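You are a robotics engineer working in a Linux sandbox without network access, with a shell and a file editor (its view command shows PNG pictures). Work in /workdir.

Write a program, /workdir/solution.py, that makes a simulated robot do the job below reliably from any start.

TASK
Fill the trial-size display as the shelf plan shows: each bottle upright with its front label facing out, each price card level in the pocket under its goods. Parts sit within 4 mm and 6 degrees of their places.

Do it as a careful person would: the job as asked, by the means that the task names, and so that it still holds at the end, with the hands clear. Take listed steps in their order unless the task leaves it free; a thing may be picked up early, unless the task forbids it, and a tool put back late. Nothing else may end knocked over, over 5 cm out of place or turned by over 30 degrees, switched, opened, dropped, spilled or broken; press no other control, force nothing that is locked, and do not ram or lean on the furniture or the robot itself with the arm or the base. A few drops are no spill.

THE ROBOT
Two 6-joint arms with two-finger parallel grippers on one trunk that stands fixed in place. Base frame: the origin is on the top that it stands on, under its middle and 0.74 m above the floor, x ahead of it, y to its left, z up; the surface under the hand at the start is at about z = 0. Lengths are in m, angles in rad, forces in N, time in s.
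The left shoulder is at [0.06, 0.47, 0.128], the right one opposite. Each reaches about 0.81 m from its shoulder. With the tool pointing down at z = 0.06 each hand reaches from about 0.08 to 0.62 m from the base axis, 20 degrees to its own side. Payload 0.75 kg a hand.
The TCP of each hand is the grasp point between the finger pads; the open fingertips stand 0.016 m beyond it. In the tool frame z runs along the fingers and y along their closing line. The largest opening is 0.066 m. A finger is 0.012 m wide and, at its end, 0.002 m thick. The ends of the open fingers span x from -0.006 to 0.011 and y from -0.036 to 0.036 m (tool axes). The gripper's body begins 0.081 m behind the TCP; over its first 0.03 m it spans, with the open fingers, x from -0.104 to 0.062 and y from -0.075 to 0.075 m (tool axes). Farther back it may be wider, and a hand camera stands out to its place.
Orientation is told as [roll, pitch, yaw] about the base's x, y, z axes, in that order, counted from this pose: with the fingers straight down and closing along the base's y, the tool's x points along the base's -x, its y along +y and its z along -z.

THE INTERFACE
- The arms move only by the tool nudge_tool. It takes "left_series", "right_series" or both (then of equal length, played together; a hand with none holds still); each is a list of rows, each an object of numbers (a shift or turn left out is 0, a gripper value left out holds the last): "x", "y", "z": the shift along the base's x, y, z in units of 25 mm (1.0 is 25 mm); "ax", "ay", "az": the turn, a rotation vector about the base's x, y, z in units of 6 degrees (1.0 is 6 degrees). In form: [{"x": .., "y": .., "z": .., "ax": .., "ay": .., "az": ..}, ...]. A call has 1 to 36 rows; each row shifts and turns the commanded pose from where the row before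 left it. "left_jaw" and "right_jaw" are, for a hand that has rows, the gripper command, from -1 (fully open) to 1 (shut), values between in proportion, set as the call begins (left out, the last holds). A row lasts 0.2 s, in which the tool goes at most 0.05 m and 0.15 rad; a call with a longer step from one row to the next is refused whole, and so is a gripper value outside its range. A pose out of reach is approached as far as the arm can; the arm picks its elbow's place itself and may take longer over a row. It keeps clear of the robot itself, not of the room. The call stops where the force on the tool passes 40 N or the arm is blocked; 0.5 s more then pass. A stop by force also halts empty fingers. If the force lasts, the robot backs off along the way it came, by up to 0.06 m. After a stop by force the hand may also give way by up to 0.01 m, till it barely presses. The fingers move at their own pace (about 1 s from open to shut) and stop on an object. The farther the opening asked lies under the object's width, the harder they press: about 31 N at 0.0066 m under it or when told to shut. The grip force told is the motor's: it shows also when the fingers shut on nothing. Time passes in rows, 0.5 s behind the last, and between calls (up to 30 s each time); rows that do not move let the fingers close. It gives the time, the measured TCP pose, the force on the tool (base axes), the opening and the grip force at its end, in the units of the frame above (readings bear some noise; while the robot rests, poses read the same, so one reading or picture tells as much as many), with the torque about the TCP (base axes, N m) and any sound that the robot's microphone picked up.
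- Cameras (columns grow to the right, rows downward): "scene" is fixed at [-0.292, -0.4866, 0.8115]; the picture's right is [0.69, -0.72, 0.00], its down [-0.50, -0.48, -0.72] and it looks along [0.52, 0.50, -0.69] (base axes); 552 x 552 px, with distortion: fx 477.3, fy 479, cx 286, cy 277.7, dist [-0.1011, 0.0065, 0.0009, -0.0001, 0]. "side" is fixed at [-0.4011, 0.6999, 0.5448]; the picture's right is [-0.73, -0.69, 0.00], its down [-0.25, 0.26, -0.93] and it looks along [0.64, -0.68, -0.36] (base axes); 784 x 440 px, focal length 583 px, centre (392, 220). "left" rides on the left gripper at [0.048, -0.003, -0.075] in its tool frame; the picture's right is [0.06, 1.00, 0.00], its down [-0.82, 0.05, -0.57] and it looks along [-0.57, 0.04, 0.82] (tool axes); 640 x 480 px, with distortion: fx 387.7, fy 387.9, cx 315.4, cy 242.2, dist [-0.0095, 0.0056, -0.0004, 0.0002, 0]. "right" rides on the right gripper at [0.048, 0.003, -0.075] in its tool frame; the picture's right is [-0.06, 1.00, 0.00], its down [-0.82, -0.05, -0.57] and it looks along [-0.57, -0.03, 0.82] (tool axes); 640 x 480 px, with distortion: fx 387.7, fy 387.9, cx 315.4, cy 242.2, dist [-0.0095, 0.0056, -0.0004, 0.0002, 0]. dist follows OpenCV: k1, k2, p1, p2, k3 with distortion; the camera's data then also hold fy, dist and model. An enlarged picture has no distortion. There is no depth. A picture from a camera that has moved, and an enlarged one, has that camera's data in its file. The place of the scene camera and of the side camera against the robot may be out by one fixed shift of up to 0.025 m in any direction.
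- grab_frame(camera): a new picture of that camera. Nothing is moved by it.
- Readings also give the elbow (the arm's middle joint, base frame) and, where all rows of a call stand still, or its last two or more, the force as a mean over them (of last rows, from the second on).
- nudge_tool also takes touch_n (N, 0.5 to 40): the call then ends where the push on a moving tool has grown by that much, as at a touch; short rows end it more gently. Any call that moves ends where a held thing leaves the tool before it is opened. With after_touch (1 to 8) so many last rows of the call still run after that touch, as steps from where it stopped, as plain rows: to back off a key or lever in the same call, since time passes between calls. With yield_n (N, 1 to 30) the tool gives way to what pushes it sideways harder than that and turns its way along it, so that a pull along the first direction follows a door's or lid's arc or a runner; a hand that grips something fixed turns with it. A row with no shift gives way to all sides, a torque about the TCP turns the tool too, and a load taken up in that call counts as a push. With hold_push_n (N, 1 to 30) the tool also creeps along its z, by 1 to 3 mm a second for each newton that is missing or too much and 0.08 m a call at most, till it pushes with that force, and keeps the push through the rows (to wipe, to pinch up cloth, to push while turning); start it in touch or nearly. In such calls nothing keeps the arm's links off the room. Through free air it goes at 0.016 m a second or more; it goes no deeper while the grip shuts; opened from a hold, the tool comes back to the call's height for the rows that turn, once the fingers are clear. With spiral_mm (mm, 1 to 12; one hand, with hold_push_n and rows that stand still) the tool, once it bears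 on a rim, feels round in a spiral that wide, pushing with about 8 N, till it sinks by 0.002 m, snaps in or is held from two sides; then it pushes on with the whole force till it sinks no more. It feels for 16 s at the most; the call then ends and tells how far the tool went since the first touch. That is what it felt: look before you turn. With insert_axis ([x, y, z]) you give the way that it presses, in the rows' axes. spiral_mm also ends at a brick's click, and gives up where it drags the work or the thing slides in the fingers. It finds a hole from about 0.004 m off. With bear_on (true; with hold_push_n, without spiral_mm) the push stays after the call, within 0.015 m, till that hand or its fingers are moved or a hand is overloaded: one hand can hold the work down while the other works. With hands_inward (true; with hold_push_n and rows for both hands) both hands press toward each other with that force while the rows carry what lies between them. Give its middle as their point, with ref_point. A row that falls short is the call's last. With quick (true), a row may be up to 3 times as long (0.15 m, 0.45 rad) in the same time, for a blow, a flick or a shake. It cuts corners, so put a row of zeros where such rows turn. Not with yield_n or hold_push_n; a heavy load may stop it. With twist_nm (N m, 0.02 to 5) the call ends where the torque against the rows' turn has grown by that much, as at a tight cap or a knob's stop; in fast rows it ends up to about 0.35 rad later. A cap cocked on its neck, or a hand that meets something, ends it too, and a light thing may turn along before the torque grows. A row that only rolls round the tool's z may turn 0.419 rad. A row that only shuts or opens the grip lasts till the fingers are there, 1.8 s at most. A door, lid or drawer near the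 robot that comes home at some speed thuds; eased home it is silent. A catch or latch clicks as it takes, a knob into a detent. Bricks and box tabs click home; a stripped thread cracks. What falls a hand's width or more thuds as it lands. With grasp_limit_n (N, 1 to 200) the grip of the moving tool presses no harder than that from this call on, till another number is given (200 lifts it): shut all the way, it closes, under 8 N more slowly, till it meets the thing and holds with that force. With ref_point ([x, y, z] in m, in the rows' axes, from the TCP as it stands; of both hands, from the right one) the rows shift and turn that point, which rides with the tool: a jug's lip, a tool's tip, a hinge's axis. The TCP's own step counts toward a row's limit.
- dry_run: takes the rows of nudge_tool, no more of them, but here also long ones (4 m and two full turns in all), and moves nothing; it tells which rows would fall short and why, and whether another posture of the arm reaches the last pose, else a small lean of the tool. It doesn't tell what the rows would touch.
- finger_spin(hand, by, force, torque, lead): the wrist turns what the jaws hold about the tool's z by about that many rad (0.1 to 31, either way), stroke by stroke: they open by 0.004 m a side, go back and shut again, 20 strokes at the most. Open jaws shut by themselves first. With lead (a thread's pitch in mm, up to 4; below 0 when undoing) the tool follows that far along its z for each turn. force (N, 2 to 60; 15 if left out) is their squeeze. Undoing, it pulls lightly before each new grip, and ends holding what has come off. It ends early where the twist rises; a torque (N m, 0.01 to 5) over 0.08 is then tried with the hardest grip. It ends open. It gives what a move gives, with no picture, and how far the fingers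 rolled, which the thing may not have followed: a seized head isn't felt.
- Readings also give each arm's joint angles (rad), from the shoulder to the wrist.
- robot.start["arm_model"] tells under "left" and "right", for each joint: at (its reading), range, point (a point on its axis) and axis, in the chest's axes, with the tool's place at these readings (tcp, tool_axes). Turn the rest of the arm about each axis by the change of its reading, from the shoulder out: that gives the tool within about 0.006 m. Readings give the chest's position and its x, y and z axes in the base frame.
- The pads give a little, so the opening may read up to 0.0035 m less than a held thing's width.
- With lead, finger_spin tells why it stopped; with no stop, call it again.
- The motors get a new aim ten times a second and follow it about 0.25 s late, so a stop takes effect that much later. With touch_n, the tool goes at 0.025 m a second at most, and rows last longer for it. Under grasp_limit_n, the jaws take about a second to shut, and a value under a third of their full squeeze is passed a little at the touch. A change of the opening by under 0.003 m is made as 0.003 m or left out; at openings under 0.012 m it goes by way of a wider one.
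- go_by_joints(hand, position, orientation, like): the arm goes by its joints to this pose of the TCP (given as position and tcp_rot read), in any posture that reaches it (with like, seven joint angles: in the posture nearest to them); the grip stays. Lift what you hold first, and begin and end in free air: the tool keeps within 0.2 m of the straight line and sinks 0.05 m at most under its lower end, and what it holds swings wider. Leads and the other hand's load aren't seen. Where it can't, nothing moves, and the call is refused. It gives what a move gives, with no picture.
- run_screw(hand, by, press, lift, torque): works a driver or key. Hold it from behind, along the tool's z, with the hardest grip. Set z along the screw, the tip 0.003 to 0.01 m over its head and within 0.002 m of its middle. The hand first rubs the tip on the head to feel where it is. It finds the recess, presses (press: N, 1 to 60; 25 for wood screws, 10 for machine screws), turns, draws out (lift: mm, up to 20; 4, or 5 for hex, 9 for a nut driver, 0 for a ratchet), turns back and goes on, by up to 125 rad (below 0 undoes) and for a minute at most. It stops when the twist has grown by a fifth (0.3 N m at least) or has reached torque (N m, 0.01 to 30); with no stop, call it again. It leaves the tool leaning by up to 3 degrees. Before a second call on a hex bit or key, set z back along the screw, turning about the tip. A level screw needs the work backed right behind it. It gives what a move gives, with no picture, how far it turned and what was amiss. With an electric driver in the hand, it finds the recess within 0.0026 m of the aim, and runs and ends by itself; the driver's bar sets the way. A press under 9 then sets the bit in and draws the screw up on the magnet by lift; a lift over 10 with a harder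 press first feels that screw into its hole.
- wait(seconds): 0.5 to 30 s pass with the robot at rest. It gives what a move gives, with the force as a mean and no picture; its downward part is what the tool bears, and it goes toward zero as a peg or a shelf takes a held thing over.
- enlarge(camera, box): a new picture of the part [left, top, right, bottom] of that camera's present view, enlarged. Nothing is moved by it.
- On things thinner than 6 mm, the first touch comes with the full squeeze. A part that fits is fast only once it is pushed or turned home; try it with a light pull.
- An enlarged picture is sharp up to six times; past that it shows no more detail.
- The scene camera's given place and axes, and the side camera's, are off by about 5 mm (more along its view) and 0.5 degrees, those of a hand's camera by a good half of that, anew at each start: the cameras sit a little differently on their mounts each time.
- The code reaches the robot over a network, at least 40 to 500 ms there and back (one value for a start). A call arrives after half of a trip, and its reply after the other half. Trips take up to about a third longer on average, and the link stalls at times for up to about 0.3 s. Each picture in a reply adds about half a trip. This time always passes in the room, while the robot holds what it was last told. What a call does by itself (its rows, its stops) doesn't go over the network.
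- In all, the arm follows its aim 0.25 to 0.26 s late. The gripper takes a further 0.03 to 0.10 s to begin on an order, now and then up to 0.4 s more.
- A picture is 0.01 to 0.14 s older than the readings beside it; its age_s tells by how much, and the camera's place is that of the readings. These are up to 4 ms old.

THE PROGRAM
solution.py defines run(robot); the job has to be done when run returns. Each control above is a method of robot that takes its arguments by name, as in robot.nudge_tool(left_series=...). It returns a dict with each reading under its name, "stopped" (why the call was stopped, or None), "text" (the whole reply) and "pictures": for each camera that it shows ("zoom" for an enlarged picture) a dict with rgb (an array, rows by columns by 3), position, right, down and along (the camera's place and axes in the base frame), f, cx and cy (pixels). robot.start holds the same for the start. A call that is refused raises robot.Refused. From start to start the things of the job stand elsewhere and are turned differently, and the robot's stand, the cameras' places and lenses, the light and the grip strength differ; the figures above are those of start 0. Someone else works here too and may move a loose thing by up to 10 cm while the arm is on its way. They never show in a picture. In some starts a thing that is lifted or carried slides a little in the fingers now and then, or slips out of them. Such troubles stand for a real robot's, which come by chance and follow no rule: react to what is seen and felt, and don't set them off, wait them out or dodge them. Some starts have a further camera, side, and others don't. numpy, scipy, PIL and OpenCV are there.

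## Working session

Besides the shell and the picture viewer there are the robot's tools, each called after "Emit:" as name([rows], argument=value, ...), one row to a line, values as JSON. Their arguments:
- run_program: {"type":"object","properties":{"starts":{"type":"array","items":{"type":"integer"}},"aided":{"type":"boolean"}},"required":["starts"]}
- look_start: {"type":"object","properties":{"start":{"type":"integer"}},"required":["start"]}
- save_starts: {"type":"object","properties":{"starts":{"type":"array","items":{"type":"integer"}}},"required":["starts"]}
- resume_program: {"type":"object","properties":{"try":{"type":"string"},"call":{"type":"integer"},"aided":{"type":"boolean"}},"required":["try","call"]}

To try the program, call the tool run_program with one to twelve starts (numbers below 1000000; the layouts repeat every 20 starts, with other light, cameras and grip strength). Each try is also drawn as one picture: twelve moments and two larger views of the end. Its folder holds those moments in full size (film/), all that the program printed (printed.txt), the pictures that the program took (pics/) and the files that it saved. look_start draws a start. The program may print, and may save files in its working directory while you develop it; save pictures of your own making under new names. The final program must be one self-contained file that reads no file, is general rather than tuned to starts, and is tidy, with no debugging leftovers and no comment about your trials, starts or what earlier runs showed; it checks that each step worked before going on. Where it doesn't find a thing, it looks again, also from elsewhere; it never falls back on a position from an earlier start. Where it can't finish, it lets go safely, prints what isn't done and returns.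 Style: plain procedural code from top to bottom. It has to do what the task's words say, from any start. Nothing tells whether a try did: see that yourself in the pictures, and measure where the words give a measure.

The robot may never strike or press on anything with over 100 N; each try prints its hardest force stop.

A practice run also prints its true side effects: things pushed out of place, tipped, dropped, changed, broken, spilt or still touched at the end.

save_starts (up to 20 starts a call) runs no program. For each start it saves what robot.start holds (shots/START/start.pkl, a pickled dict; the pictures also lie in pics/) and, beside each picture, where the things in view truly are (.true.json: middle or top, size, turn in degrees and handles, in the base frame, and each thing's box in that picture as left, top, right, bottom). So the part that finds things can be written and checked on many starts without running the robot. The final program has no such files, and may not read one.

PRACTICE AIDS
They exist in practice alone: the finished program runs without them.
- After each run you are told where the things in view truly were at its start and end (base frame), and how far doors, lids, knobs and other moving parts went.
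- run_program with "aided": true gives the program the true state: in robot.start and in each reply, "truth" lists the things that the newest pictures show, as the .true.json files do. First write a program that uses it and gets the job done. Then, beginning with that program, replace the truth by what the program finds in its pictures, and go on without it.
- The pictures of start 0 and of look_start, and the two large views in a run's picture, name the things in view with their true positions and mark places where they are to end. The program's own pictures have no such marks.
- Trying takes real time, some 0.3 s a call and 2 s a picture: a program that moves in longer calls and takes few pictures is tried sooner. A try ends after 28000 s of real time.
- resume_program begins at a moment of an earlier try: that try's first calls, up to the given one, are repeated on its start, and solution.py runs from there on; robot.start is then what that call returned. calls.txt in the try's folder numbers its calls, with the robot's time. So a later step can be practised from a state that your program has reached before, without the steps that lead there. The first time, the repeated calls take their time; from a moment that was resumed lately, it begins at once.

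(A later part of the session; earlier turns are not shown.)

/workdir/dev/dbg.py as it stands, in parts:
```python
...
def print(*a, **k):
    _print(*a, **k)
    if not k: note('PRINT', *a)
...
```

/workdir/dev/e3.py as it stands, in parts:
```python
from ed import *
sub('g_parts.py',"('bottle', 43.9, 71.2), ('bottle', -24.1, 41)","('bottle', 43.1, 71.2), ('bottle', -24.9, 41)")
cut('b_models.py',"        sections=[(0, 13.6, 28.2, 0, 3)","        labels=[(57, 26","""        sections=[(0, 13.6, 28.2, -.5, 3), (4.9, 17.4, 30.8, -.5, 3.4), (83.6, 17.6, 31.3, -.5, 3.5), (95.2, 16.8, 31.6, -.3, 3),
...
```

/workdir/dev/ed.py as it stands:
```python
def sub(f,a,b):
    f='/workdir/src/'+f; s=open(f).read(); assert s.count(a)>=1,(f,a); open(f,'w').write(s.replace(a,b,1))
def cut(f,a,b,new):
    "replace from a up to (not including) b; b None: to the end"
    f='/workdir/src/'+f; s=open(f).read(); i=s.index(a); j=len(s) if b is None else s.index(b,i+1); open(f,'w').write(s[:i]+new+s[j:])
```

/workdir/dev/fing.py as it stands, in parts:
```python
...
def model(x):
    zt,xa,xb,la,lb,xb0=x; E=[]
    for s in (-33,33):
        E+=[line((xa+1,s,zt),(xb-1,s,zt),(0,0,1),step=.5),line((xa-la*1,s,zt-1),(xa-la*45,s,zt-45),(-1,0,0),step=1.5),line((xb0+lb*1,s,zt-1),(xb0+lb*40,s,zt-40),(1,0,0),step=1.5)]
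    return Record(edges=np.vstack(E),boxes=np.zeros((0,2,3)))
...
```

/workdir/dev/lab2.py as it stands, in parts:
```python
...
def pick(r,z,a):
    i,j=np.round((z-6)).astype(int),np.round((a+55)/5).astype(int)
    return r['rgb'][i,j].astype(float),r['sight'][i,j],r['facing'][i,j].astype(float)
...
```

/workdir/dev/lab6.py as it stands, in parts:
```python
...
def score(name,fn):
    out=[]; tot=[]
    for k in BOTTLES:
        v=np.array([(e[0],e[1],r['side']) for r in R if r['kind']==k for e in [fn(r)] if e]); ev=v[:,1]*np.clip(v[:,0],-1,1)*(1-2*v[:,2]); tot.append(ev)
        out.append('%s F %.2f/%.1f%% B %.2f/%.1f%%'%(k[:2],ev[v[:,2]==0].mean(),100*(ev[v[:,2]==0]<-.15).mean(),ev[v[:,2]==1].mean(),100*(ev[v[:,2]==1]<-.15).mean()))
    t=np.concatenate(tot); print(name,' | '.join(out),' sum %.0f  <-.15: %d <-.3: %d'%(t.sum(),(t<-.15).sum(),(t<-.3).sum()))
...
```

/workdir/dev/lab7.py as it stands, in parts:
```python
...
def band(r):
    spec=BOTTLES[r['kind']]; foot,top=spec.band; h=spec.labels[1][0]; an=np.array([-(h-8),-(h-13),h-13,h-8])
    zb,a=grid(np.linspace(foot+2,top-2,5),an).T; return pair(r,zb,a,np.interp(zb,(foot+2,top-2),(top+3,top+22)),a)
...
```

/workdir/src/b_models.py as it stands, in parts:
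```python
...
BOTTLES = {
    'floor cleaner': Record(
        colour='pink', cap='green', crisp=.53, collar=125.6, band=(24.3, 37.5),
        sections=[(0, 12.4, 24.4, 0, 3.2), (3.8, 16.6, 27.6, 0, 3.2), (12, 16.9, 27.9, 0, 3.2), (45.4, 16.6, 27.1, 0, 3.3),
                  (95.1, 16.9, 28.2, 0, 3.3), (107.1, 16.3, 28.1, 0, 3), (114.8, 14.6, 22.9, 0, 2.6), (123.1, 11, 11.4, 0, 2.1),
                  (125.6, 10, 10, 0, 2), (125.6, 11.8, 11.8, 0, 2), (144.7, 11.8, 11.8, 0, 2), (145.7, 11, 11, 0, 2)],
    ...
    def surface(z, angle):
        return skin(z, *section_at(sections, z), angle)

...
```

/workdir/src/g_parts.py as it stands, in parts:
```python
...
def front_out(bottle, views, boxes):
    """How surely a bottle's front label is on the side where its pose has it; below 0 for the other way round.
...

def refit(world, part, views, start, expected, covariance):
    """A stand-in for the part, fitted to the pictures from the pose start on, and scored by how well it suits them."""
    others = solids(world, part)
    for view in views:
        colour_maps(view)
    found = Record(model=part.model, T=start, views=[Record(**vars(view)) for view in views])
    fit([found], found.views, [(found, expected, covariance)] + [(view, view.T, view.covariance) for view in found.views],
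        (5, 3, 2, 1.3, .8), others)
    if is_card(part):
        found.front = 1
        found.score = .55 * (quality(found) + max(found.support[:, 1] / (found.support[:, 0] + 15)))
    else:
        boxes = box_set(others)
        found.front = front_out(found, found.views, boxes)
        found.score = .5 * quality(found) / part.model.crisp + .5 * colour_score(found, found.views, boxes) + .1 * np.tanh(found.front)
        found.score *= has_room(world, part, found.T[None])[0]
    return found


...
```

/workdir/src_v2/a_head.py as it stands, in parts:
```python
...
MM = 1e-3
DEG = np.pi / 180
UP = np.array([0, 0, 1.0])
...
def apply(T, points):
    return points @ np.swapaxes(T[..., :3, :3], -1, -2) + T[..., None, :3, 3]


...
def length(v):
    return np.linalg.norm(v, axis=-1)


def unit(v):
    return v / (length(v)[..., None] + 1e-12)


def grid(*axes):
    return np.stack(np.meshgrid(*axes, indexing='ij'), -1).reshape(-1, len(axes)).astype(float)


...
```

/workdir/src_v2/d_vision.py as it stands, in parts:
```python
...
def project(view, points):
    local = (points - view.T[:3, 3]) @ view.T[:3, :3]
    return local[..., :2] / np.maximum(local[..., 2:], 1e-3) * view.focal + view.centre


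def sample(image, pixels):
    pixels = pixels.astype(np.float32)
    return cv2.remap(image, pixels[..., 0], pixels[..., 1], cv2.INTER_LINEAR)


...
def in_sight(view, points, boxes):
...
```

```bash
cd /workdir && cat src/a_head.py && sed -n 60,135p src/b_models.py && cat dev/lab5.py dev/lab7.py dev/ed.py
```

```text
"""Fill the trial-size display as its shelf plan shows.

The program looks the top over with the hand cameras and fits models of the display, the plan, the
bottles and the cards to what it sees. The display also serves as the target on which the arms and
the cameras are calibrated. Bottles are carried by their caps and cards by their faces; each part
is measured in the hand before it is set down, and again after it was let go.
"""
from itertools import compress, permutations
from types import SimpleNamespace as Record

import cv2
import numpy as np
from scipy.sparse import csr_matrix
from scipy.sparse.csgraph import dijkstra
from scipy.spatial import cKDTree
from scipy.spatial.transform import Rotation

MM = 1e-3
DEG = np.pi / 180
UP = np.array([0, 0, 1.0])
FINGERS_DOWN = np.diag([-1., 1, -1])
rng = np.random.default_rng(0)


class Trouble(Exception):
    """A step did not go as planned."""


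def attempt(step, *arguments):
    """Do a step, and tell whether it went through."""
    try:
        step(*arguments)
    except Exception as trouble:
        print('%s: %s' % (step.__name__, trouble))
        return False
    return True


# ---------------------------------------------------------------- poses (4 x 4 matrices, or stacks of them)

def turn(vector):
    return Rotation.from_rotvec(vector).as_matrix()


def about(axis, angle):
    return turn(np.multiply.outer(angle, np.eye(3)[axis]))


def pointing(azimuth, pitch):
    """The tool's axes when the fingers lean by pitch from straight down toward azimuth."""
    return about(2, azimuth) @ about(1, -pitch) @ FINGERS_DOWN


def pose(position=(0, 0, 0), axes=np.eye(3)):
    T = np.zeros(np.broadcast_shapes(np.shape(position)[:-1], np.shape(axes)[:-2]) + (4, 4))
    T[..., :3, :3], T[..., :3, 3], T[..., 3, 3] = axes, position, 1
    return T


def inverse(T):
    return np.linalg.inv(T)


def apply(T, points):
    return points @ np.swapaxes(T[..., :3, :3], -1, -2) + T[..., None, :3, 3]


def nudged(T, step):
    """T after a shift and a turn about its own origin, both in base axes."""
    return pose(T[..., :3, 3] + step[..., :3], turn(step[..., 3:]) @ T[..., :3, :3])


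def raised(T, height):
    return pose(np.multiply.outer(height, UP)) @ T


def offset(T, start):
    """The step that nudges start to T."""
    spin = Rotation.from_matrix(T[..., :3, :3] @ np.swapaxes(start[..., :3, :3], -1, -2))
    return np.concatenate([T[..., :3, 3] - start[..., :3, 3], spin.as_rotvec()], -1)


def length(v):
    return np.linalg.norm(v, axis=-1)


def unit(v):
    return v / (length(v)[..., None] + 1e-12)


def grid(*axes):
    return np.stack(np.meshgrid(*axes, indexing='ij'), -1).reshape(-1, len(axes)).astype(float)


def spread(shift, height, tilt, yaw):
    """Covariance of a pose from its likely errors in mm and degrees."""
    return np.diag(np.square([shift * MM, shift * MM, height * MM, tilt * DEG, tilt * DEG, yaw * DEG]))


def balls_at(points, radius):
    return np.column_stack([points, np.broadcast_to(radius, len(points))]) * MM


def hold_at(point, azimuths, steepest, thickness, opening, pads=(4, 0, 7)):
    """A way to hold a thing: the tool poses that put this spot of the pads on this point, with the fingers closing level."""
    azimuth, pitch = grid(azimuths, np.arange(-steepest, steepest + 1, 7.5)).T * DEG
    pads = np.array(pads) * MM
    return Record(grasps=pose(np.array(point) * MM, pointing(azimuth, pitch)) @ pose(-pads), pads=pads,
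                  thickness=thickness * MM, opening=opening * MM)


def section_at(sections, z):
    return [np.interp(z, sections[:, 0], column) for column in sections.T[1:]]


def skin(z, depth, width, shift, squareness, angle):
    radius = (abs(np.cos(angle) / depth) ** squareness + abs(np.sin(angle) / width) ** squareness) ** (-1 / squareness)
    return np.stack(np.broadcast_arrays(-radius * np.cos(angle), shift + radius * np.sin(angle), z), -1)


def bottle_model(spec):
    sections = np.array(spec.sections, float)
    closed = np.vstack([sections[0] * [1, .01, .01, 1, 1], sections, sections[-1] * [1, .01, .01, 1, 1]])
    rings = np.vstack([np.linspace(a, b, int(length((b - a)[:3]) / 5) + 1, endpoint=False)
                       for a, b in zip(closed, closed[1:])] + [closed[-1]])
    angles = np.arange(48) * 2 * np.pi / 48
    mesh = skin(*rings.T[:, :, None], angles)
    middles = (mesh[1:] + mesh[:-1]) / 2
    normals = np.cross(np.diff(mesh, axis=0), np.roll(middles, -1, 1) - np.roll(middles, 1, 1))
    areas, normals = length(normals).ravel(), unit(normals)

    def surface(z, angle):
        return skin(z, *section_at(sections, z), angle)

    edges = []
    on_label = np.zeros(middles.shape[:2], bool)
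    for middle, (half, foot, top) in zip((0, np.pi), spec.labels):
        half *= DEG
        on_label |= (np.cos(angles - middle) > np.cos(half)) & (middles[..., 2] > foot) & (middles[..., 2] < top)
        across, upward = np.linspace(-.85, .85, 12) * half + middle, np.arange(foot + 3, top - 2, 3.)
        for z, angle, rise, swing in ((foot, across, -1, 0), (top, across, 1, 0),
                                      (upward, middle - half, 0, -1), (upward, middle + half, 0, 1)):
            z, angle = np.broadcast_arrays(z, angle)
            points = surface(z, angle)
            round_, up = unit(surface(z, angle + .01) - points), unit(surface(z + .1, angle) - points)
            edges.append(edge_points(points * MM, round_ if rise else up, rise * up + swing * round_, spec.colour,
                                     np.cross(up, round_)))
    if spec.labels[0][1] < spec.band[1]:
        points = surface(spec.band[1], np.linspace(-45, 45, 12) * DEG)
        edges.append(edge_points(points * MM, unit(np.gradient(points, axis=0)), UP, 'light', (-1, 0, 0)))
    foot, top = spec.band
    bands, ends = [], np.outer([-1, 1], spec.labels[1][0] - np.array([8, 13])).ravel() * DEG
    for middle in (0, np.pi):
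        z, angle = grid(np.linspace(foot + 2, top - 2, 5), middle + ends).T
        field = surface(np.interp(z, (foot + 2, top - 2), (top + 3, top + 22)), angle)
        bands.append((surface(z, angle) * MM, field * MM, unit(np.cross(UP, surface(z, angle + .01) - surface(z, angle)))))
    on_cap = middles[..., 2] > spec.collar
    chosen = np.searchsorted(np.cumsum(areas) / areas.sum(), np.arange(110) * .618034 % 1)
    depth, width, height = sections[:, 1].max(), sections[:, 2].max(), sections[-1, 0]
    radius, _, side, _ = section_at(sections, spec.collar + 3)
    cap, all_round, waist = (0, side, spec.collar + 10.5), np.arange(0, 360, 15), 2 * section_at(sections, 78)[1]
    holds_lying = [hold_at(cap, all_round, 135, 2 * radius, 35, (4, 0, 10))]
    if waist < 58:
        holds_lying.append(hold_at((0, 0, 78), all_round if width == depth else [0, 180], 135, waist, 66, (4, 0, 4)))
    return Record(
        sections=sections * [MM, MM, MM, MM, 1], mesh=mesh * MM, middles=middles * MM, normals=normals,
        collar=spec.collar * MM, colour=spec.colour, crisp=spec.crisp, bands=bands, edges=np.vstack(edges),
        spots=np.vstack([spots(middles.reshape(-1, 3)[[k]], normals.reshape(-1, 3)[k],
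                               spec.cap if on_cap.flat[k] else 'pale' if on_label.flat[k] else spec.colour) for k in chosen]),
        boxes=np.array([[(-depth, -width, 0), (depth, width, spec.collar - 5)],
                        [(-radius, side - radius, spec.collar - 5), (radius, side + radius, height)]]) * MM,
        balls=balls_at(surface(*grid(np.linspace(2, spec.collar - 12, 5), np.arange(8) * np.pi / 4).T), 3),
        hold=hold_at(cap, all_round, 60, 2 * radius, 46), holds_lying=holds_lying,
        lift=28 * MM, poise=6 * MM, dip=-2.5 * MM, middle=np.array([[0, 0, height / 2]]) * MM)

from lib import *
run='034_start225'; ims=[]
L={d['n']:d for d in pickle.load(open(f'/workdir/runs/{run}/log.pkl','rb'))}
for ns in ((163,164,165,166),(385,386,387,388)):
    V=load(run,ns); w=world_at(run,ns[0]); views=[V[n] for n in ns]
    for v in views: v.T,v.covariance=L[v.n]['T1'],L[v.n]['cov1']
    p=min(w.parts,key=lambda p:length(p.T[:3,3]-[.325,-.105,0]))
    f=refit(w,p,views,p.T,p.T,at_rest(p,p.T)); boxes=box_set(solids(w,p))
    print(heading(f.T)/DEG,f.front,[(v.name,round(float(front_out(f,[v],boxes)),2)) for v in f.views])
    for v in f.views:
        k=6; c=project(v,middle_of(f)[None,None])[0,0]; r=int(.085*v.focal[0]/length(v.T[:3,3]-middle_of(f)))
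        im=cv2.resize((255*(v.rgb[...,::-1]/255.)**.7).astype(np.uint8),None,fx=k,fy=k,interpolation=cv2.INTER_CUBIC)
        for band,field,n in f.model.bands:
            band,field=apply(f.T,band),apply(f.T,field); ray=v.T[:3,3]-band.mean(0); seen=(n@f.T[:3,:3].T@unit(ray)>.3)&in_sight(v,band,boxes)&in_sight(v,field,boxes)
            for P,col in ((band,(0,0,255)),(field,(0,255,0))):
                for u in project(v,P[None,seen])[0]: cv2.circle(im,tuple(int(a) for a in (u+.5)*k),max(r//25,2),col,-1)
        ims.append(cv2.resize(cv2.getRectSubPix(im,(2*r*k,2*r*k),tuple(map(float,c*k))),(380,380),interpolation=cv2.INTER_AREA))
sheet(ims,4,380)
from lab2 import *
from lab6 import score
PIC={'floor cleaner':(68,84),'toilet cleaner':(60,72),'bathroom cleaner':(70,86),'disinfectant':(66,73)}
def pair(r,zd,ad,zl,al):
    d,s1,f=pick(r,zd,ad); l,s2,f2=pick(r,zl,al); seen=s1&s2&(f>.3)&(f2>.3)
    if seen.sum()<=3: return None
    return d[seen].mean()/(l[seen].mean()+1), seen.mean()*min(r['res']*f[seen].mean()/700,1)
def band(r):
    spec=BOTTLES[r['kind']]; foot,top=spec.band; h=spec.labels[1][0]; an=np.array([-(h-8),-(h-13),h-13,h-8])
    zb,a=grid(np.linspace(foot+2,top-2,5),an).T; return pair(r,zb,a,np.interp(zb,(foot+2,top-2),(top+3,top+22)),a)
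def pic(r,mode=0):
    spec=BOTTLES[r['kind']]; foot,top=spec.band; h=spec.labels[1][0]; lo,hi=PIC[r['kind']]
    z,a=grid(np.linspace(lo,hi,5),np.array([-15,-5,5,15])).T
    if mode==0: return pair(r,z,a,np.interp(z,(lo,hi),(top+3,top+22)),np.sign(a)*(h-8-5*(abs(a)<10)))
    return pair(r,z,a,np.interp(z,(lo,hi),(top+3,top+22)),a)
for mode in (0,1):
  for k in BOTTLES:
    line=''
    for side in (0,1):
        v=np.array([e for r in R if r['kind']==k and r['side']==side for e in [pic(r,mode)] if e]); v=v[v[:,1]>.3]
        line+='  %d '%len(v)+str(np.percentile(v[:,0],[1,5,25,50,75,95,99]))
    print(mode,k[:5],line)
def both(r,w,t,s,kinds):
    a,b=band(r),pic(r) if r['kind'] in kinds else None; ev=0
    if a: ev+=a[1]*np.clip((.73-a[0])/.2,-1,1)
    if b: ev+=w*b[1]*np.clip((t-b[0])/s,-1,1)
    return (a or b) and (np.sign(ev),abs(ev))
score('band',lambda r:both(r,0,1,1,[]))
for w,t,s in ((.5,.85,.12),(.7,.85,.15),(1,.85,.15),(.7,.82,.15)):
    score('%s %s %s'%(w,t,s),lambda r:both(r,w,t,s,list(BOTTLES)))
def sub(f,a,b):
    f='/workdir/src/'+f; s=open(f).read(); assert s.count(a)>=1,(f,a); open(f,'w').write(s.replace(a,b,1))
def cut(f,a,b,new):
    "replace from a up to (not including) b; b None: to the end"
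    f='/workdir/src/'+f; s=open(f).read(); i=s.index(a); j=len(s) if b is None else s.index(b,i+1); open(f,'w').write(s[:i]+new+s[j:])
```

```bash
cd /workdir && sed -n 1,58p src/b_models.py && cat dev/lab2.py dev/lab6.py dev/lib.py dev/flip.py
```

```text
# ---------------------------------------------------------------- the things, in mm
# A thing's origin is the middle of its foot; its front faces -x and its z points up.

# How much an edge brightens each kind of channel, as weights on the roots of red, green and blue.
CHANNELS = {'light': (.5, .5, 0), 'dark': (-.35, -.35, -.3), 'pink': (.5, -1, .5), 'amber': (.7, .3, -1),
            'teal': (-1, .6, .4), 'green': (0, 1, 0), 'any': (0, 0, 0)}
COLOURS = ['pink', 'amber', 'teal', 'dark', 'pale', 'yellow', 'slate', 'green', 'wood', 'red', 'goods']

# sections: height, half depth, half width, side shift and squareness, from the foot to the top
# labels: half angle, foot and top of the front label and of the back label
# band: foot and top of the dark band that only the front label has
# crisp: the share of its edges that a picture usually shows
BOTTLES = {
    'floor cleaner': Record(
        colour='pink', cap='green', crisp=.53, collar=125.6, band=(24.3, 37.5),
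        sections=[(0, 12.4, 24.4, 0, 3.2), (3.8, 16.6, 27.6, 0, 3.2), (12, 16.9, 27.9, 0, 3.2), (45.4, 16.6, 27.1, 0, 3.3),
                  (95.1, 16.9, 28.2, 0, 3.3), (107.1, 16.3, 28.1, 0, 3), (114.8, 14.6, 22.9, 0, 2.6), (123.1, 11, 11.4, 0, 2.1),
                  (125.6, 10, 10, 0, 2), (125.6, 11.8, 11.8, 0, 2), (144.7, 11.8, 11.8, 0, 2), (145.7, 11, 11, 0, 2)],
        labels=[(54.2, 24.3, 90.3), (50.3, 24, 90.1)]),
    'toilet cleaner': Record(
        colour='teal', cap='pale', crisp=.47, collar=128.5, band=(11, 26),
        sections=[(0, 13.6, 28.2, -.5, 3), (4.9, 17.4, 30.8, -.5, 3.4), (83.6, 17.6, 31.3, -.5, 3.5), (95.2, 16.8, 31.6, -.3, 3),
                  (107, 14.1, 25.6, 6.3, 2.8), (119.2, 12.3, 18.7, 11.4, 2.5), (125, 11.5, 15, 11, 2.3), (128.5, 10, 10, 7.3, 2),
                  (128.5, 11.1, 11.1, 7.3, 2), (138.4, 11.1, 11.1, 7.3, 2), (138.4, 9, 8.2, 5.4, 2), (144, 5.5, 6.7, 2.6, 2),
                  (150, 2.5, 2, -2.4, 2)],
        labels=[(57, 26, 84.4), (53, 11, 84.7)]),
    'bathroom cleaner': Record(
        colour='amber', cap='pale', crisp=.57, collar=126.6, band=(27.6, 40.5),
        sections=[(0, 14.1, 21.3, 0, 3.3), (3.8, 16.9, 24.2, 0, 3.3), (16.5, 17.1, 24.5, 0, 3.4), (26.3, 16.6, 22.7, 0, 3.7),
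                  (95.3, 16.8, 22.4, 0, 3.6), (106.5, 17.2, 24.2, 0, 3.5), (115, 17.2, 24.2, 0, 3.3), (121.7, 13.8, 17.6, 0, 2.6),
                  (126.6, 10, 10, 0, 2), (126.6, 12, 12, 0, 2), (144.9, 12, 12, 0, 2), (145.9, 11, 11, 0, 2)],
        labels=[(52.1, 27.6, 92.6), (47.4, 27.2, 92.7)]),
    'disinfectant': Record(
        colour='dark', cap='pale', crisp=.75, collar=117.2, band=(34.4, 43.1),
        sections=[(0, 20.4, 20.4, 0, 2), (5.2, 22.7, 22.7, 0, 2), (88.7, 22.7, 22.7, 0, 2), (96.6, 21.4, 21.4, 0, 2),
                  (104.7, 16.7, 16.7, 0, 2), (112.7, 10.3, 10.3, 0, 2), (117.2, 9.5, 9.5, 0, 2), (117.2, 11.3, 11.3, 0, 2),
                  (130.8, 11.3, 11.3, 0, 2), (131.8, 10.5, 10.5, 0, 2)],
        labels=[(58.8, 43.1, 77.9), (50.4, 34.4, 77.8)]),
}


def edge_points(points, along, toward, channel, facing=(0, 0, 0), outer=0):
    """Rows of: point, direction, side on which the channel is higher, channel, face normal, outline flag."""
    parts = [points, along, toward, CHANNELS[channel], facing, [outer]]
    return np.hstack([np.broadcast_to(part, (len(points), np.shape(part)[-1])) for part in parts])


def line(start, end, toward, channel='light', facing=(0, 0, 0), outer=0, step=5):
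    start, end = np.array(start, float), np.array(end, float)
    count = max(2, round(length(end - start) / step))
    points = start + np.outer((np.arange(count) + .5) / count, end - start)
    return edge_points(points * MM, unit(end - start), toward, channel, facing, outer)


def spots(points, normal, colour):
    """Rows of: point, surface normal and the number of the colour there."""
    return np.column_stack([points * MM, np.broadcast_to(normal, points.shape), np.full(len(points), COLOURS.index(colour))])

from lib import *
R=pickle.load(open('labels.pkl','rb'))
ZS=np.arange(6,100,1.); AN=np.linspace(-55,55,23)
def pick(r,z,a):
    i,j=np.round((z-6)).astype(int),np.round((a+55)/5).astype(int)
    return r['rgb'][i,j].astype(float),r['sight'][i,j],r['facing'][i,j].astype(float)
def ratio(r,zb,ab,zf,stat=np.mean,least=7):
    d,s1,f=pick(r,zb,ab); l,s2,_=pick(r,zf,ab); seen=s1&s2&(f>.3)
    if seen.sum()<=least: return None
    return stat(d[seen].mean(1))/(l[seen].mean()+1), seen.mean()*min(r['res']*f[seen].mean()/700,1), d[seen].mean(1)/(l[seen].mean()+1)
def old(r):
    foot,top=BOTTLES[r['kind']].band; zb,a=grid(np.linspace(foot+2,top-2,4),np.linspace(-43,43,9)).T; zf,_=grid(np.linspace(top+3,top+22,4),np.linspace(-43,43,9)).T
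    return ratio(r,zb,a,zf)
def sides(angles):
    def f(r):
        foot,top=BOTTLES[r['kind']].band; zb,a=grid(np.linspace(foot+2,top-2,4),angles).T; zf,_=grid(np.linspace(top+3,top+22,4),angles).T
        return ratio(r,zb,a,zf,least=3)
    return f
def report(name,f):
    print(name)
    for k in BOTTLES:
        line=''
        for side in (0,1):
            v=[e[:2] for r in R if r['kind']==k and r['side']==side for e in [f(r)] if e]; v=np.array(v); v=v[v[:,1]>.3]
            line+='  %s n=%d '%(('front','back')[side],len(v))+str(np.percentile(v[:,0],[.3,1,5,50,95,99,99.7]))
        print('  %-10s'%k[:8],line)
if __name__=='__main__':
    report('old',old); report('sides 35,40',sides([-40,-35,35,40])); report('sides 40,45',sides([-45,-40,40,45]))
from lab2 import *
def zones(kind,above=24,gap=2):
    spec=BOTTLES[kind]; foot,top=spec.band; h=spec.labels[1][0]-8
    z,a=grid(np.r_[np.linspace(foot+2,top-gap,4),np.linspace(top+gap+1,top+above,6)],np.r_[-h,-h+5,np.linspace(-20,20,5),h-5,h]).T
    return z,a,z<top,abs(a)<25
for k in BOTTLES:
    z,a,band,mid=zones(k); line=k[:4]
    for side in (0,1):
        V=[]
        for r in R:
            if r['kind']==k and r['side']==side and r['res']>700:
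                c,s,f=pick(r,z,a)
                if (s&(f>.3)).all():
                    l=np.log(c.mean(1)+2); V.append([l[m].mean()-l[~band&~mid].mean() for m in (band&~mid,band&mid,~band&mid)])
        line+='  %s %s'%(np.median(V,0),np.std(V,0))
    print(line)
def test(r,F,B,above,lin,gap=2):
    z,a,band,mid=zones(r['kind'],above,gap); c,s,f=pick(r,z,a); seen=s&(f>.3)
    if seen.sum()<12: return None
    zone=np.where(band,np.where(mid,1,0),np.where(mid,2,3)); tf,tb=np.r_[F,0][zone],np.r_[B,0][zone]
    def rest(v,m):
        A=np.c_[np.ones(m.sum()),z[m]][:,:1+lin]; return v[m]-A@np.linalg.lstsq(A,v[m],rcond=None)[0]
    t=rest(tf-tb,seen); full=rest(tf-tb,seen|True); l=np.log(c.mean(1)+2)
    return (t@(l-(tf+tb)/2)[seen])/(t@t+1e-6), (t@t)/(full@full)*min(r['res']*f[seen].mean()/700,1)
def score(name,fn):
    out=[]; tot=[]
    for k in BOTTLES:
        v=np.array([(e[0],e[1],r['side']) for r in R if r['kind']==k for e in [fn(r)] if e]); ev=v[:,1]*np.clip(v[:,0],-1,1)*(1-2*v[:,2]); tot.append(ev)
        out.append('%s F %.2f/%.1f%% B %.2f/%.1f%%'%(k[:2],ev[v[:,2]==0].mean(),100*(ev[v[:,2]==0]<-.15).mean(),ev[v[:,2]==1].mean(),100*(ev[v[:,2]==1]<-.15).mean()))
    t=np.concatenate(tot); print(name,' | '.join(out),' sum %.0f  <-.15: %d <-.3: %d'%(t.sum(),(t<-.15).sum(),(t<-.3).sum()))
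if __name__=='__main__':
    def cur(r):
        spec=BOTTLES[r['kind']]; foot,top=spec.band; h=spec.labels[1][0]; an=np.array([-(h-8),-(h-13),h-13,h-8])
        zb,a=grid(np.linspace(foot+2,top-2,5),an).T; e=ratio(r,zb,a,np.interp(zb,(foot+2,top-2),(top+3,top+22)),least=3); return e and ((.73-e[0])/.2,e[1])
    score('old',lambda r:(e:=old(r)) and ((.7-e[0])/.2,e[1])); score('cur',cur)
    for above,lin in ((24,0),(24,1),(30,1),(15,1)):
        score('%d %d'%(above,lin),lambda r:(e:=test(r,(-.8,-.65,-.1),(0,-.45,-.05),above,lin)) and (e[0]*3.5,e[1]))
import glob,pickle,sys
for _f in sorted(glob.glob('/workdir/src/?_*.py')): exec(compile(open(_f).read(),_f,'exec'))
np.set_printoptions(linewidth=200,suppress=True,precision=2)
from sheet import sheet
def kind_of(name): return [k for k in BOTTLES if k in name][0]
def truth_pose(t):
    return pose(np.array(t['centre'])-[0,0,t['size'][2]/2],about(2,(t['yaw']+90)*DEG))
def old_views(run):
    out=[]
    for d in pickle.load(open(run+'/log.pkl','rb')):
        if 'im' in d:
            v=make_view(dict(list(d['pictures'].values())[0],rgb=cv2.imread(f"{run}/im{d['im']:03d}.png")[...,::-1])); v.d=d; v.n=d['im']; v.name=d['cam']; v.T0=v.T.copy(); out.append(v)
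    return out
def draw(v,things,others=None,k=2,box=None,gamma=.7):
    im=cv2.resize((255*(v.rgb[...,::-1]/255.)**gamma).astype(np.uint8),None,fx=k,fy=k,interpolation=cv2.INTER_CUBIC); U=[]
    for t in things:
        e=edges_in_sight(t,v,things if others is None else others)
        if not len(e): continue
        f=candidates(v,e,.7*MM); ok=(f.clear*np.exp(-.5*(f.places/f.widths)**2)).max(1); U.append(f.pixels)
        for u,o in zip(f.pixels,ok): cv2.circle(im,tuple(int(a) for a in ((u+.5)*k-.5)*16),20,(0,255,0) if o>.4 else (0,0,255),-1,cv2.LINE_AA,4)
    if box and U:
        U=np.vstack(U)*k; c=(U.min(0)+U.max(0))/2; r=max((U.max(0)-U.min(0)).max()/2*1.15,60)
        im=cv2.getRectSubPix(im,(int(2*r),int(2*r)),tuple(map(float,c)))
    return im
PAL=np.array([(160,60,220),(0,140,230),(140,130,0),(0,0,0),(255,255,255),(0,255,255),(110,90,80),(0,160,0),(40,70,120),(0,0,220),(0,0,0)],np.uint8)
def classes(v):
    m=colour_maps(v)[0].copy(); m[4]*=1.2; m[6]*=.8; m[8]*=.9; m[10]=-1; im=PAL[m.argmax(0)]; im[m.max(0)<.25]=(170,170,170); return im
D=display_model()
def load(run,ns=None):
    V={}
    for d in pickle.load(open(f'/workdir/runs/{run}/log.pkl','rb')):
        if ns is not None and d['n'] not in ns: continue
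        rgb=cv2.imread(f"/workdir/runs/{run}/im{d['n']:03d}.jpg")[...,::-1]; T=d['T']
        v=make_view(dict(rgb=rgb,f=d['focal'][0],fy=d['focal'][1],cx=d['centre'][0],cy=d['centre'][1],position=T[:3,3],right=T[:3,0],down=T[:3,1],along=T[:3,2]))
        v.arms={h:Record(name=h,fix=pose(),side=1 if h=="left" else -1,**a) for h,a in d['arms'].items()}
        for k in ('n','name','balls','covariance','q','truth','tag','display','time','call','parts'): setattr(v,k,d[k])
        if v.name in v.arms: mask_fingers(v,v.arms[v.name])
        else: v.free=np.unpackbits(d['free'])[:v.free.size].reshape(v.free.shape)
        V[v.n]=v
    return V
def rectify(v,T,u,w,k=8):
    "u: y range (left to right as seen from the front), w: z range, plane x=0 of T"
    ys=np.arange(u[0],u[1],np.sign(u[1]-u[0])/k); zs=np.arange(w[1],w[0],-1/k); P=np.stack(np.broadcast_arrays(0,ys[None],zs[:,None]),-1)*MM
    im=sample(v.rgb,project(v,apply(T,P.reshape(-1,3))).reshape(len(zs),len(ys),2))[...,::-1]; im=(255*(im/255.)**.7).astype(np.uint8).copy()
    for i,y in enumerate(ys):
        if abs(y-round(y/5)*5)<.5/k: cv2.line(im,(i,0),(i,8),(0,0,255)); round(y)%10 or cv2.putText(im,str(round(y)),(i-10,20),0,.4,(0,0,255))
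    for i,z in enumerate(zs):
        if abs(z-round(z/5)*5)<.5/k: cv2.line(im,(0,i),(8,i),(0,0,255)); cv2.putText(im,str(round(z)),(10,i+4),0,.4,(0,0,255))
    return im
def frame(v,y0): return v.display@pose((-.3534,-y0,0))
def true_of(v,name,y0,near=None):
    ts=[t for t in v.truth if name in t['name']]
    Ts=[frame(v,y0)@truth_pose(t) for t in ts]
    return min(Ts,key=lambda T:0 if near is None else length(T[:3,3]-near)) if Ts else None
def reg(v,others=()):
    d=Record(model=D,T=v.display); fit([d],[v],[(v,v.T,spread(3,3,.6,.6))],[3,2,1.3,.8,.5],list(others)); return d
MODELS={(s,k):bottle_model(BOTTLES[k]) if s=='bottle' else card_model(BOTTLES[k].colour) for s in ('bottle','card') for k in BOTTLES}
def world_at(run,n=None,time=None):
    L=pickle.load(open(f'/workdir/runs/{run}/log.pkl','rb'))
    d=[d for d in L if (d['n']==n if n else d['time']<=time)][-1]
    w=Record(display=Record(model=D,T=d['display']),places=[],d=d)
    w.parts=[Record(name=k+' '+s,sort=s,kind=k,T=T,model=MODELS[s,k],failures=[]) for s,k,T in d['parts']]
    w.fixtures=[w.display]
    if len(d['fixtures'])==3:
        w.board,w.rail=Record(model=board_model(),T=d['fixtures'][1]),Record(model=rail_model(),T=d['fixtures'][2]); w.fixtures+=[w.board,w.rail]
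    w.no_go=[Record(T=d['display'],model=Record(boxes=np.array(NO_GO)*MM))]
    w.arms=[Record(name=h,side=1 if h=='left' else -1,fix=pose(),sightings=[],**a) for h,a in d['arms'].items()]
    for a in w.arms:
        if a.held:
            t=true_tool(a,a.q); a.held=min([p for p in w.parts if p.name==a.held],key=lambda p:length(p.T[:2,3]-t[:2,3])); a.grip=inverse(t)@a.held.T
    for kind,y in zip(['floor cleaner','disinfectant','toilet cleaner','bathroom cleaner'],(135,45,-45,-135)):
        for row,(sort,x,z) in enumerate(ROWS): w.places.append(Record(sort=sort,kind=kind,row=row,T=w.display.T@pose(np.array([x,y,z])*MM),part=None,tries=0))
    ys=[T[1,3] for s,k,T in [d for d in L if len(d['parts'])>=8][0]['parts']]; w.span=min(ys),max(ys)
    w.cameras={n:Record(arm=None) for n in ('left','right','scene','side')}
    return w
def heading(T): return np.arctan2(-T[..., 0, 1], T[..., 1, 1])


# ======== fault injection: believe some bottles the wrong way round until they are let go
FR = np.random.default_rng(int(time.time() * 1e3) % 100000 + __import__('os').getpid())
FLIP = Record(todo=list(FR.permutation(8)[:2]), count=0, blind=None)
_front_out = front_out
def front_out(bottle, views, boxes):
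    return 0.5 if FLIP.blind is not None and bottle.model is FLIP.blind.model else _front_out(bottle, views, boxes)
_choose2 = choose
def choose(world):
    c = _choose2(world)
    if c and not is_card(c.part) and hasattr(c, 'target') and c.target[2, 3] > .02 and is_upright(c.part.T) and c.part.T[2, 3] < .02:
        FLIP.count += 1
        if FLIP.count - 1 in FLIP.todo and c.part.kind != 'toilet cleaner':
            c.part.T = turned_round(c.part.T); note('FAULT flip', c.part.name)
            c2 = plan(world, c.part, c.place)
            if np.isfinite(c2.cost): FLIP.blind = c.part; return c2
            c.part.T = turned_round(c.part.T)
    return c
_let_go = let_go
def let_go(world, arm):
    _let_go(world, arm); FLIP.blind = None
```

```bash
cd /workdir/dev && timeout 500 python3 lab7.py; timeout 300 python3 lab5.py
```

```text
floo  [-0.84 -0.79 -0.12] [0.23 0.25 0.07]  [-0.02 -0.26 -0.02] [0.09 0.15 0.09]
toil  [-0.81 -0.82 -0.18] [0.35 0.35 0.09]  [-0.01 -0.26 -0.01] [0.09 0.11 0.03]
bath  [-0.79 -0.79 -0.13] [0.24 0.27 0.08]  [-0.04 -0.32 -0.02] [0.21 0.28 0.1 ]
disi  [-0.84 -0.82 -0.14] [0.29 0.32 0.14]  [ 0.06 -0.28 -0.08] [0.1  0.14 0.09]
0 floor   1262 [0.67 0.72 0.77 0.8  0.85 0.92 1.04]  453 [0.82 0.86 0.92 0.95 0.99 1.1  1.27]
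0 toile   1433 [0.47 0.54 0.62 0.7  0.77 0.91 1.11]  228 [0.62 0.94 0.97 1.01 1.11 1.35 1.46]
0 bathr   999 [0.68 0.73 0.78 0.82 0.85 0.91 1.  ]  469 [0.84 0.89 0.94 0.98 1.1  1.23 1.38]
0 disin   1020 [0.55 0.63 0.73 0.79 0.86 0.99 1.18]  269 [0.52 0.75 0.87 0.92 0.98 1.11 1.31]
1 floor   1354 [0.78 0.82 0.89 0.94 0.99 1.06 1.13]  483 [0.84 0.89 0.95 0.99 1.03 1.18 1.42]
1 toile   1675 [0.56 0.63 0.73 0.82 0.9  1.02 1.16]  253 [0.69 0.93 0.99 1.01 1.09 1.44 1.52]
1 bathr   1284 [0.79 0.85 0.91 0.94 0.98 1.04 1.12]  547 [0.88 0.92 0.96 0.99 1.09 1.27 1.43]
1 disin   1385 [0.73 0.8  0.88 0.92 0.97 1.07 1.14]  374 [0.82 0.9  0.96 0.98 1.01 1.07 1.19]
band fl F 0.42/0.7% B 0.43/0.4% | to F 0.40/0.6% B 0.32/3.8% | ba F 0.40/1.0% B 0.30/4.8% | di F 0.35/2.0% B 0.35/0.8%  sum 4363  <-.15: 164 <-.3: 99
0.5 0.85 0.12 fl F 0.46/0.8% B 0.56/0.1% | to F 0.51/1.1% B 0.47/1.8% | ba F 0.42/1.3% B 0.43/1.3% | di F 0.38/2.2% B 0.40/0.8%  sum 5461  <-.15: 154 <-.3: 71
0.7 0.85 0.15 fl F 0.47/1.1% B 0.59/0.1% | to F 0.55/1.3% B 0.52/1.5% | ba F 0.43/1.5% B 0.47/1.4% | di F 0.39/2.4% B 0.42/0.8%  sum 5744  <-.15: 172 <-.3: 89
1 0.85 0.15 fl F 0.51/1.7% B 0.67/0.1% | to F 0.62/1.6% B 0.61/2.0% | ba F 0.46/2.5% B 0.56/1.0% | di F 0.41/2.7% B 0.46/0.8%  sum 6336  <-.15: 216 <-.3: 110
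0.7 0.82 0.15 fl F 0.42/1.5% B 0.63/0.1% | to F 0.52/1.5% B 0.54/1.5% | ba F 0.37/1.9% B 0.50/1.3% | di F 0.35/2.8% B 0.44/0.8%  sum 5448  <-.15: 202 <-.3: 92
84.68101576081516 -0.9856943998286751 [('right', 0.0), ('scene', 0.0), ('left', -0.58), ('side', -0.4)]
84.4238016047099 -0.6978724877553186 [('right', 0.0), ('scene', 0.0), ('left', -0.39), ('side', -0.31)]
```

```bash
cd /workdir/dev && cat > e1.py <<'EOF'
from ed import *
sub('b_models.py',"# band: foot and top of the dark band that only the front label has\n","# band, emblem: foot and top of the dark band and of the picture that only the front label has\n")
sub('b_models.py',"band=(24.3, 37.5),","band=(24.3, 37.5), emblem=(68, 84),")
sub('b_models.py',"band=(11, 26),","band=(11, 26), emblem=(60, 72),")
sub('b_models.py',"band=(27.6, 40.5),","band=(27.6, 40.5), emblem=(70, 86),")
sub('b_models.py',"band=(34.4, 43.1),","band=(34.4, 43.1), emblem=(66, 73),")
cut('b_models.py',"    foot, top = spec.band\n","    on_cap =",'''    marks, ends = [], np.outer([-1, 1], spec.labels[1][0] - np.array([8, 13])).ravel()
    for middle, sign in ((0, 1), (180, -1)):
        field = grid(np.linspace(3, 22, 5) + spec.band[1], (middle + ends) * DEG)
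        for heights, across, weight, shades in ((np.add(spec.band, (2, -2)), ends, 1, (.53, .93)),
                                                (spec.emblem, np.array([-5, -15, 5, 15]), .5, (.73, .97))):
            z, angle = np.stack([grid(np.linspace(*heights, 5), (middle + across) * DEG), field]).transpose(2, 0, 1)
            marks.append(Record(points=surface(z, angle) * MM, weight=sign * weight, shades=shades,
                                normals=unit(np.cross(UP, surface(z, angle + .01) - surface(z, angle)))))
''')
sub('b_models.py',"bands=bands","marks=marks")
cut('g_parts.py',"def front_out","def refit(",'''def front_out(bottle, views, boxes):
    """How surely a bottle's front label is on the side where its pose has it; below 0 for the other way round.

    The front label's band and picture are darker than its field; the back label is as white there as anywhere.
    """
    evidence = 0
    for view in views:
        for mark in bottle.model.marks:
            dark, light = points = apply(bottle.T, mark.points)
            ray = view.T[:3, 3] - dark.mean(0)
            facing = mark.normals @ bottle.T[:3, :3].T @ unit(ray)
            seen = (facing > .3).all(0) & in_sight(view, dark, boxes) & in_sight(view, light, boxes)
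            if seen.sum() > 3:
                dark, light = sample(view.rgb, project(view, points[:, seen])).mean((1, 2))
                sharpness = min(view.focal[0] / length(ray) * facing[0, seen].mean() / 700, 1)
                evidence += mark.weight * seen.mean() * sharpness * np.interp(dark / (light + 1), mark.shades, (1, -1))
    return evidence


''')
EOF
python3 e1.py && sed -i 's/for band,field,n in f.model.bands:/for (band,field),n in [(m.points,m.normals[0]) for m in f.model.marks]:/' lab5.py && timeout 300 python3 lab5.py; grep -n "^def sample" -A8 ../src/d_vision.py; grep -n "^def project" -A8 ../src/d_vision.py; grep -n "^def in_sight" -A14 ../src/d_vision.py
```

```text
84.68101576081516 -0.4856943998286755 [('right', 0.0), ('scene', 0.0), ('left', -0.08), ('side', -0.4)]
84.4238016047099 -0.1978724877553189 [('right', 0.0), ('scene', 0.0), ('left', 0.11), ('side', -0.31)]
8:def sample(image, pixels):
9-    pixels = pixels.astype(np.float32)
10-    return cv2.remap(image, pixels[..., 0], pixels[..., 1], cv2.INTER_LINEAR)
11-
12-
13-def make_view(picture):
14-    rgb = np.ascontiguousarray(picture['rgb'])
15-    focal, centre = np.array([picture['f'], picture.get('fy', picture['f'])]), np.array([picture['cx'], picture['cy']])
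16-    free = np.ones(rgb.shape[:2], np.uint8)
3:def project(view, points):
4-    local = (points - view.T[:3, 3]) @ view.T[:3, :3]
5-    return local[..., :2] / np.maximum(local[..., 2:], 1e-3) * view.focal + view.centre
6-
7-
8-def sample(image, pixels):
9-    pixels = pixels.astype(np.float32)
10-    return cv2.remap(image, pixels[..., 0], pixels[..., 1], cv2.INTER_LINEAR)
11-
42:def in_sight(view, points, boxes):
43-    eye = view.T[:3, 3]
44-    pixels = np.clip(project(view, points), 0, np.array(view.free.shape[::-1]) - 1).astype(int)
45-    seen = (view.free[pixels[:, 1], pixels[:, 0]] > 0) & ((points - eye) @ view.T[:3, 2] > .03)
46-    rays, balls = points[seen] - eye, view.balls[:, :3] - eye
47-    depths = unit(rays) @ balls.T
48-    shaded = (length(balls) ** 2 - depths ** 2 < view.balls[:, 3] ** 2) & (depths > 0) & (depths < length(rays)[:, None])
49-    seen[seen] = ~shaded.any(1) & ~behind_boxes(eye, points[seen], boxes)
50-    return seen
51-
52-
53-def bottle_outline(model, eye):
54-    """The edge points of a bottle that show from eye, all in the bottle's own frame."""
55-    front = ((eye - model.middles) * model.normals).sum(-1)
56-    edges = [model.edges]
```

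View /workdir/v/a.png

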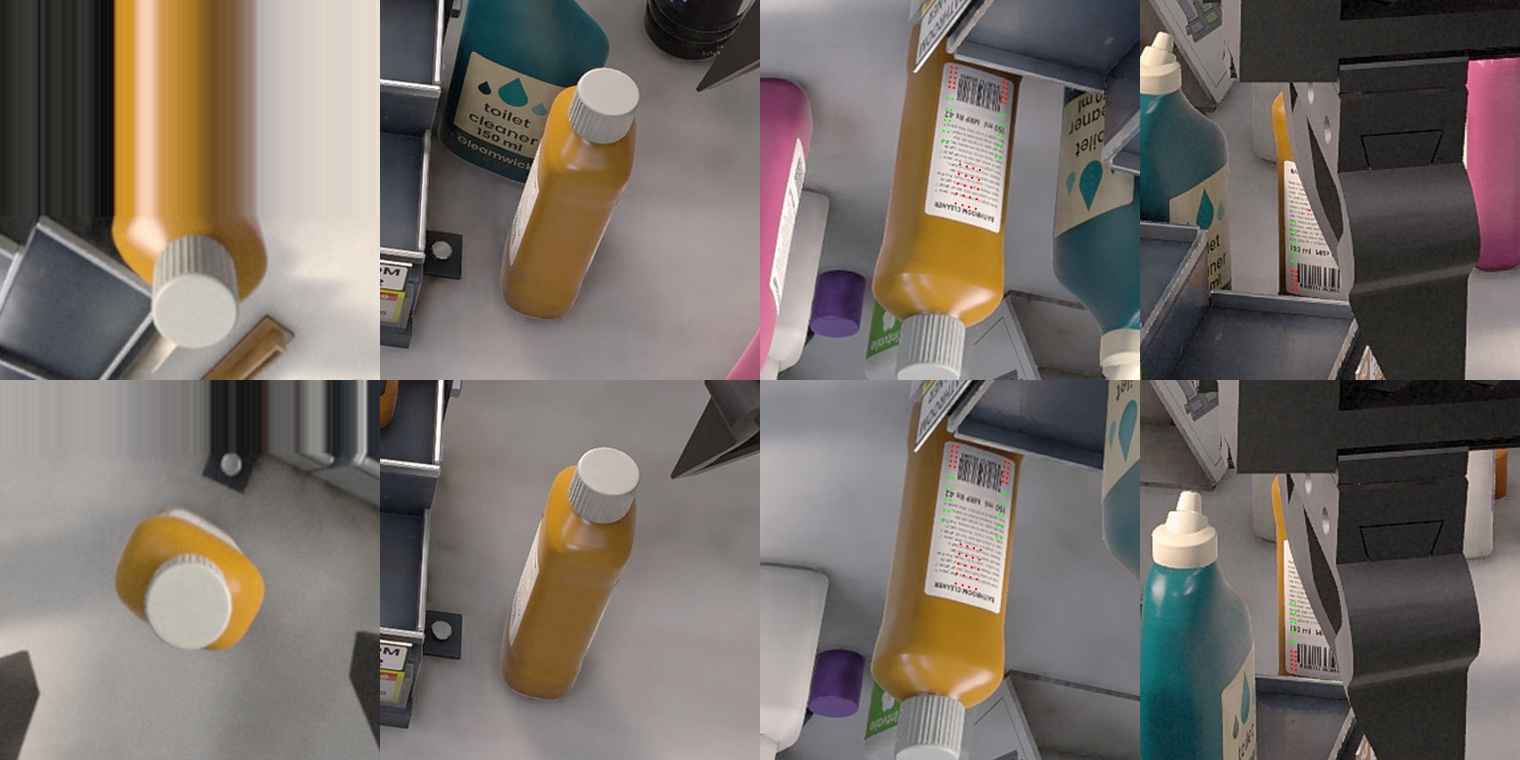

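```bash
cd /workdir/dev && cat > lab8.py <<'EOF'
from lab2 import *
import io,contextlib
with contextlib.redirect_stdout(io.StringIO()):
    from lab6 import score
def pair(r,zd,ad,zl,al):
    d,s1,f=pick(r,zd,ad); l,s2,f2=pick(r,zl,al); seen=s1&s2&(f>.3)&(f2>.3)
    if seen.sum()<=3: return None
    return d[seen].mean()/(l[seen].mean()+1), seen.mean()*min(r['res']*f[seen].mean()/700,1)
def cues(r):
    spec=BOTTLES[r['kind']]; foot,top=spec.band; h=spec.labels[1][0]; an=np.array([-(h-8),-(h-13),h-13,h-8])
    zb,a=grid(np.linspace(foot+2,top-2,5),an).T; zf,_=grid(np.linspace(top+3,top+22,5),an).T
    zp,m=grid(np.linspace(*spec.emblem,5),[-5,-15,5,15]).T
    return pair(r,zb,a,zf,a),pair(r,zp,m,zf,a),pair(r,zb,m,zb,a)
for r in R: r['c']=cues(r)
for k in BOTTLES:
    line=''
    for side in (0,1):
        v=np.array([e for r in R if r['kind']==k and r['side']==side for e in [r['c'][2]] if e]); v=v[v[:,1]>.3]
        line+='  %d '%len(v)+str(np.percentile(v[:,0],[1,5,25,50,75,95,99]))
    print(k[:5],line)
def allc(r,W,S):
    if not any(r['c']): return None
    ev=sum(w*c[1]*np.interp(c[0],s,(1,-1)) for w,s,c in zip(W,S,r['c']) if c)
    return np.sign(ev),abs(ev)
for W,s in (((1,.5,0),(.75,1.05)),((1,.5,-.5),(.75,1.05)),((1,.5,-.5),(.8,1.0)),((1,.5,-.3),(.8,1.0)),((.8,.4,-.4),(.8,1.0)),((.8,.4,-.4),(.75,1.05)),((.7,.4,-.5),(.75,1.05))):
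    score(str((W,s)),lambda r:allc(r,W,((.53,.93),(.73,.97),s)))
EOF
timeout 550 python3 lab8.py
```

```text
floor   1230 [0.73 0.81 0.95 1.01 1.07 1.25 1.51]  467 [0.46 0.64 0.74 0.77 0.81 0.93 1.02]
toile   1435 [0.51 0.69 0.85 0.93 1.   1.15 1.59]  219 [0.69 0.71 0.76 0.79 0.84 0.94 1.03]
bathr   984 [0.77 0.84 0.95 1.02 1.08 1.23 1.45]  469 [0.49 0.65 0.71 0.75 0.81 0.91 0.97]
disin   925 [0.47 0.67 0.86 0.97 1.12 1.47 1.85]  252 [0.51 0.56 0.64 0.69 0.73 0.87 1.1 ]
((1, 0.5, 0), (0.75, 1.05)) fl F 0.46/0.8% B 0.55/0.1% | to F 0.50/1.1% B 0.47/1.7% | ba F 0.42/1.3% B 0.43/1.3% | di F 0.37/2.2% B 0.40/0.8%  sum 5459  <-.15: 155 <-.3: 71
((1, 0.5, -0.5), (0.75, 1.05)) fl F 0.57/0.9% B 0.69/0.1% | to F 0.52/1.3% B 0.57/1.7% | ba F 0.54/1.2% B 0.55/0.9% | di F 0.42/2.7% B 0.51/1.0%  sum 6483  <-.15: 174 <-.3: 78
((1, 0.5, -0.5), (0.8, 1.0)) fl F 0.59/1.1% B 0.71/0.1% | to F 0.53/1.3% B 0.59/1.7% | ba F 0.55/1.3% B 0.57/0.8% | di F 0.42/2.8% B 0.51/1.0%  sum 6606  <-.15: 178 <-.3: 78
((1, 0.5, -0.3), (0.8, 1.0)) fl F 0.54/0.9% B 0.65/0.1% | to F 0.52/1.1% B 0.54/1.5% | ba F 0.50/1.2% B 0.51/1.1% | di F 0.40/2.4% B 0.47/1.0%  sum 6147  <-.15: 157 <-.3: 76
((0.8, 0.4, -0.4), (0.8, 1.0)) fl F 0.47/1.0% B 0.57/0.1% | to F 0.42/1.1% B 0.47/1.3% | ba F 0.44/0.9% B 0.45/0.6% | di F 0.34/2.4% B 0.41/0.6%  sum 5285  <-.15: 146 <-.3: 60
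((0.8, 0.4, -0.4), (0.75, 1.05)) fl F 0.46/0.8% B 0.55/0.1% | to F 0.42/1.2% B 0.46/1.3% | ba F 0.43/0.9% B 0.44/0.6% | di F 0.33/2.3% B 0.41/0.6%  sum 5187  <-.15: 141 <-.3: 60
((0.7, 0.4, -0.5), (0.75, 1.05)) fl F 0.44/0.8% B 0.54/0.1% | to F 0.38/1.4% B 0.45/1.5% | ba F 0.42/0.8% B 0.44/0.4% | di F 0.31/2.2% B 0.39/0.6%  sum 4955  <-.15: 141 <-.3: 61
```

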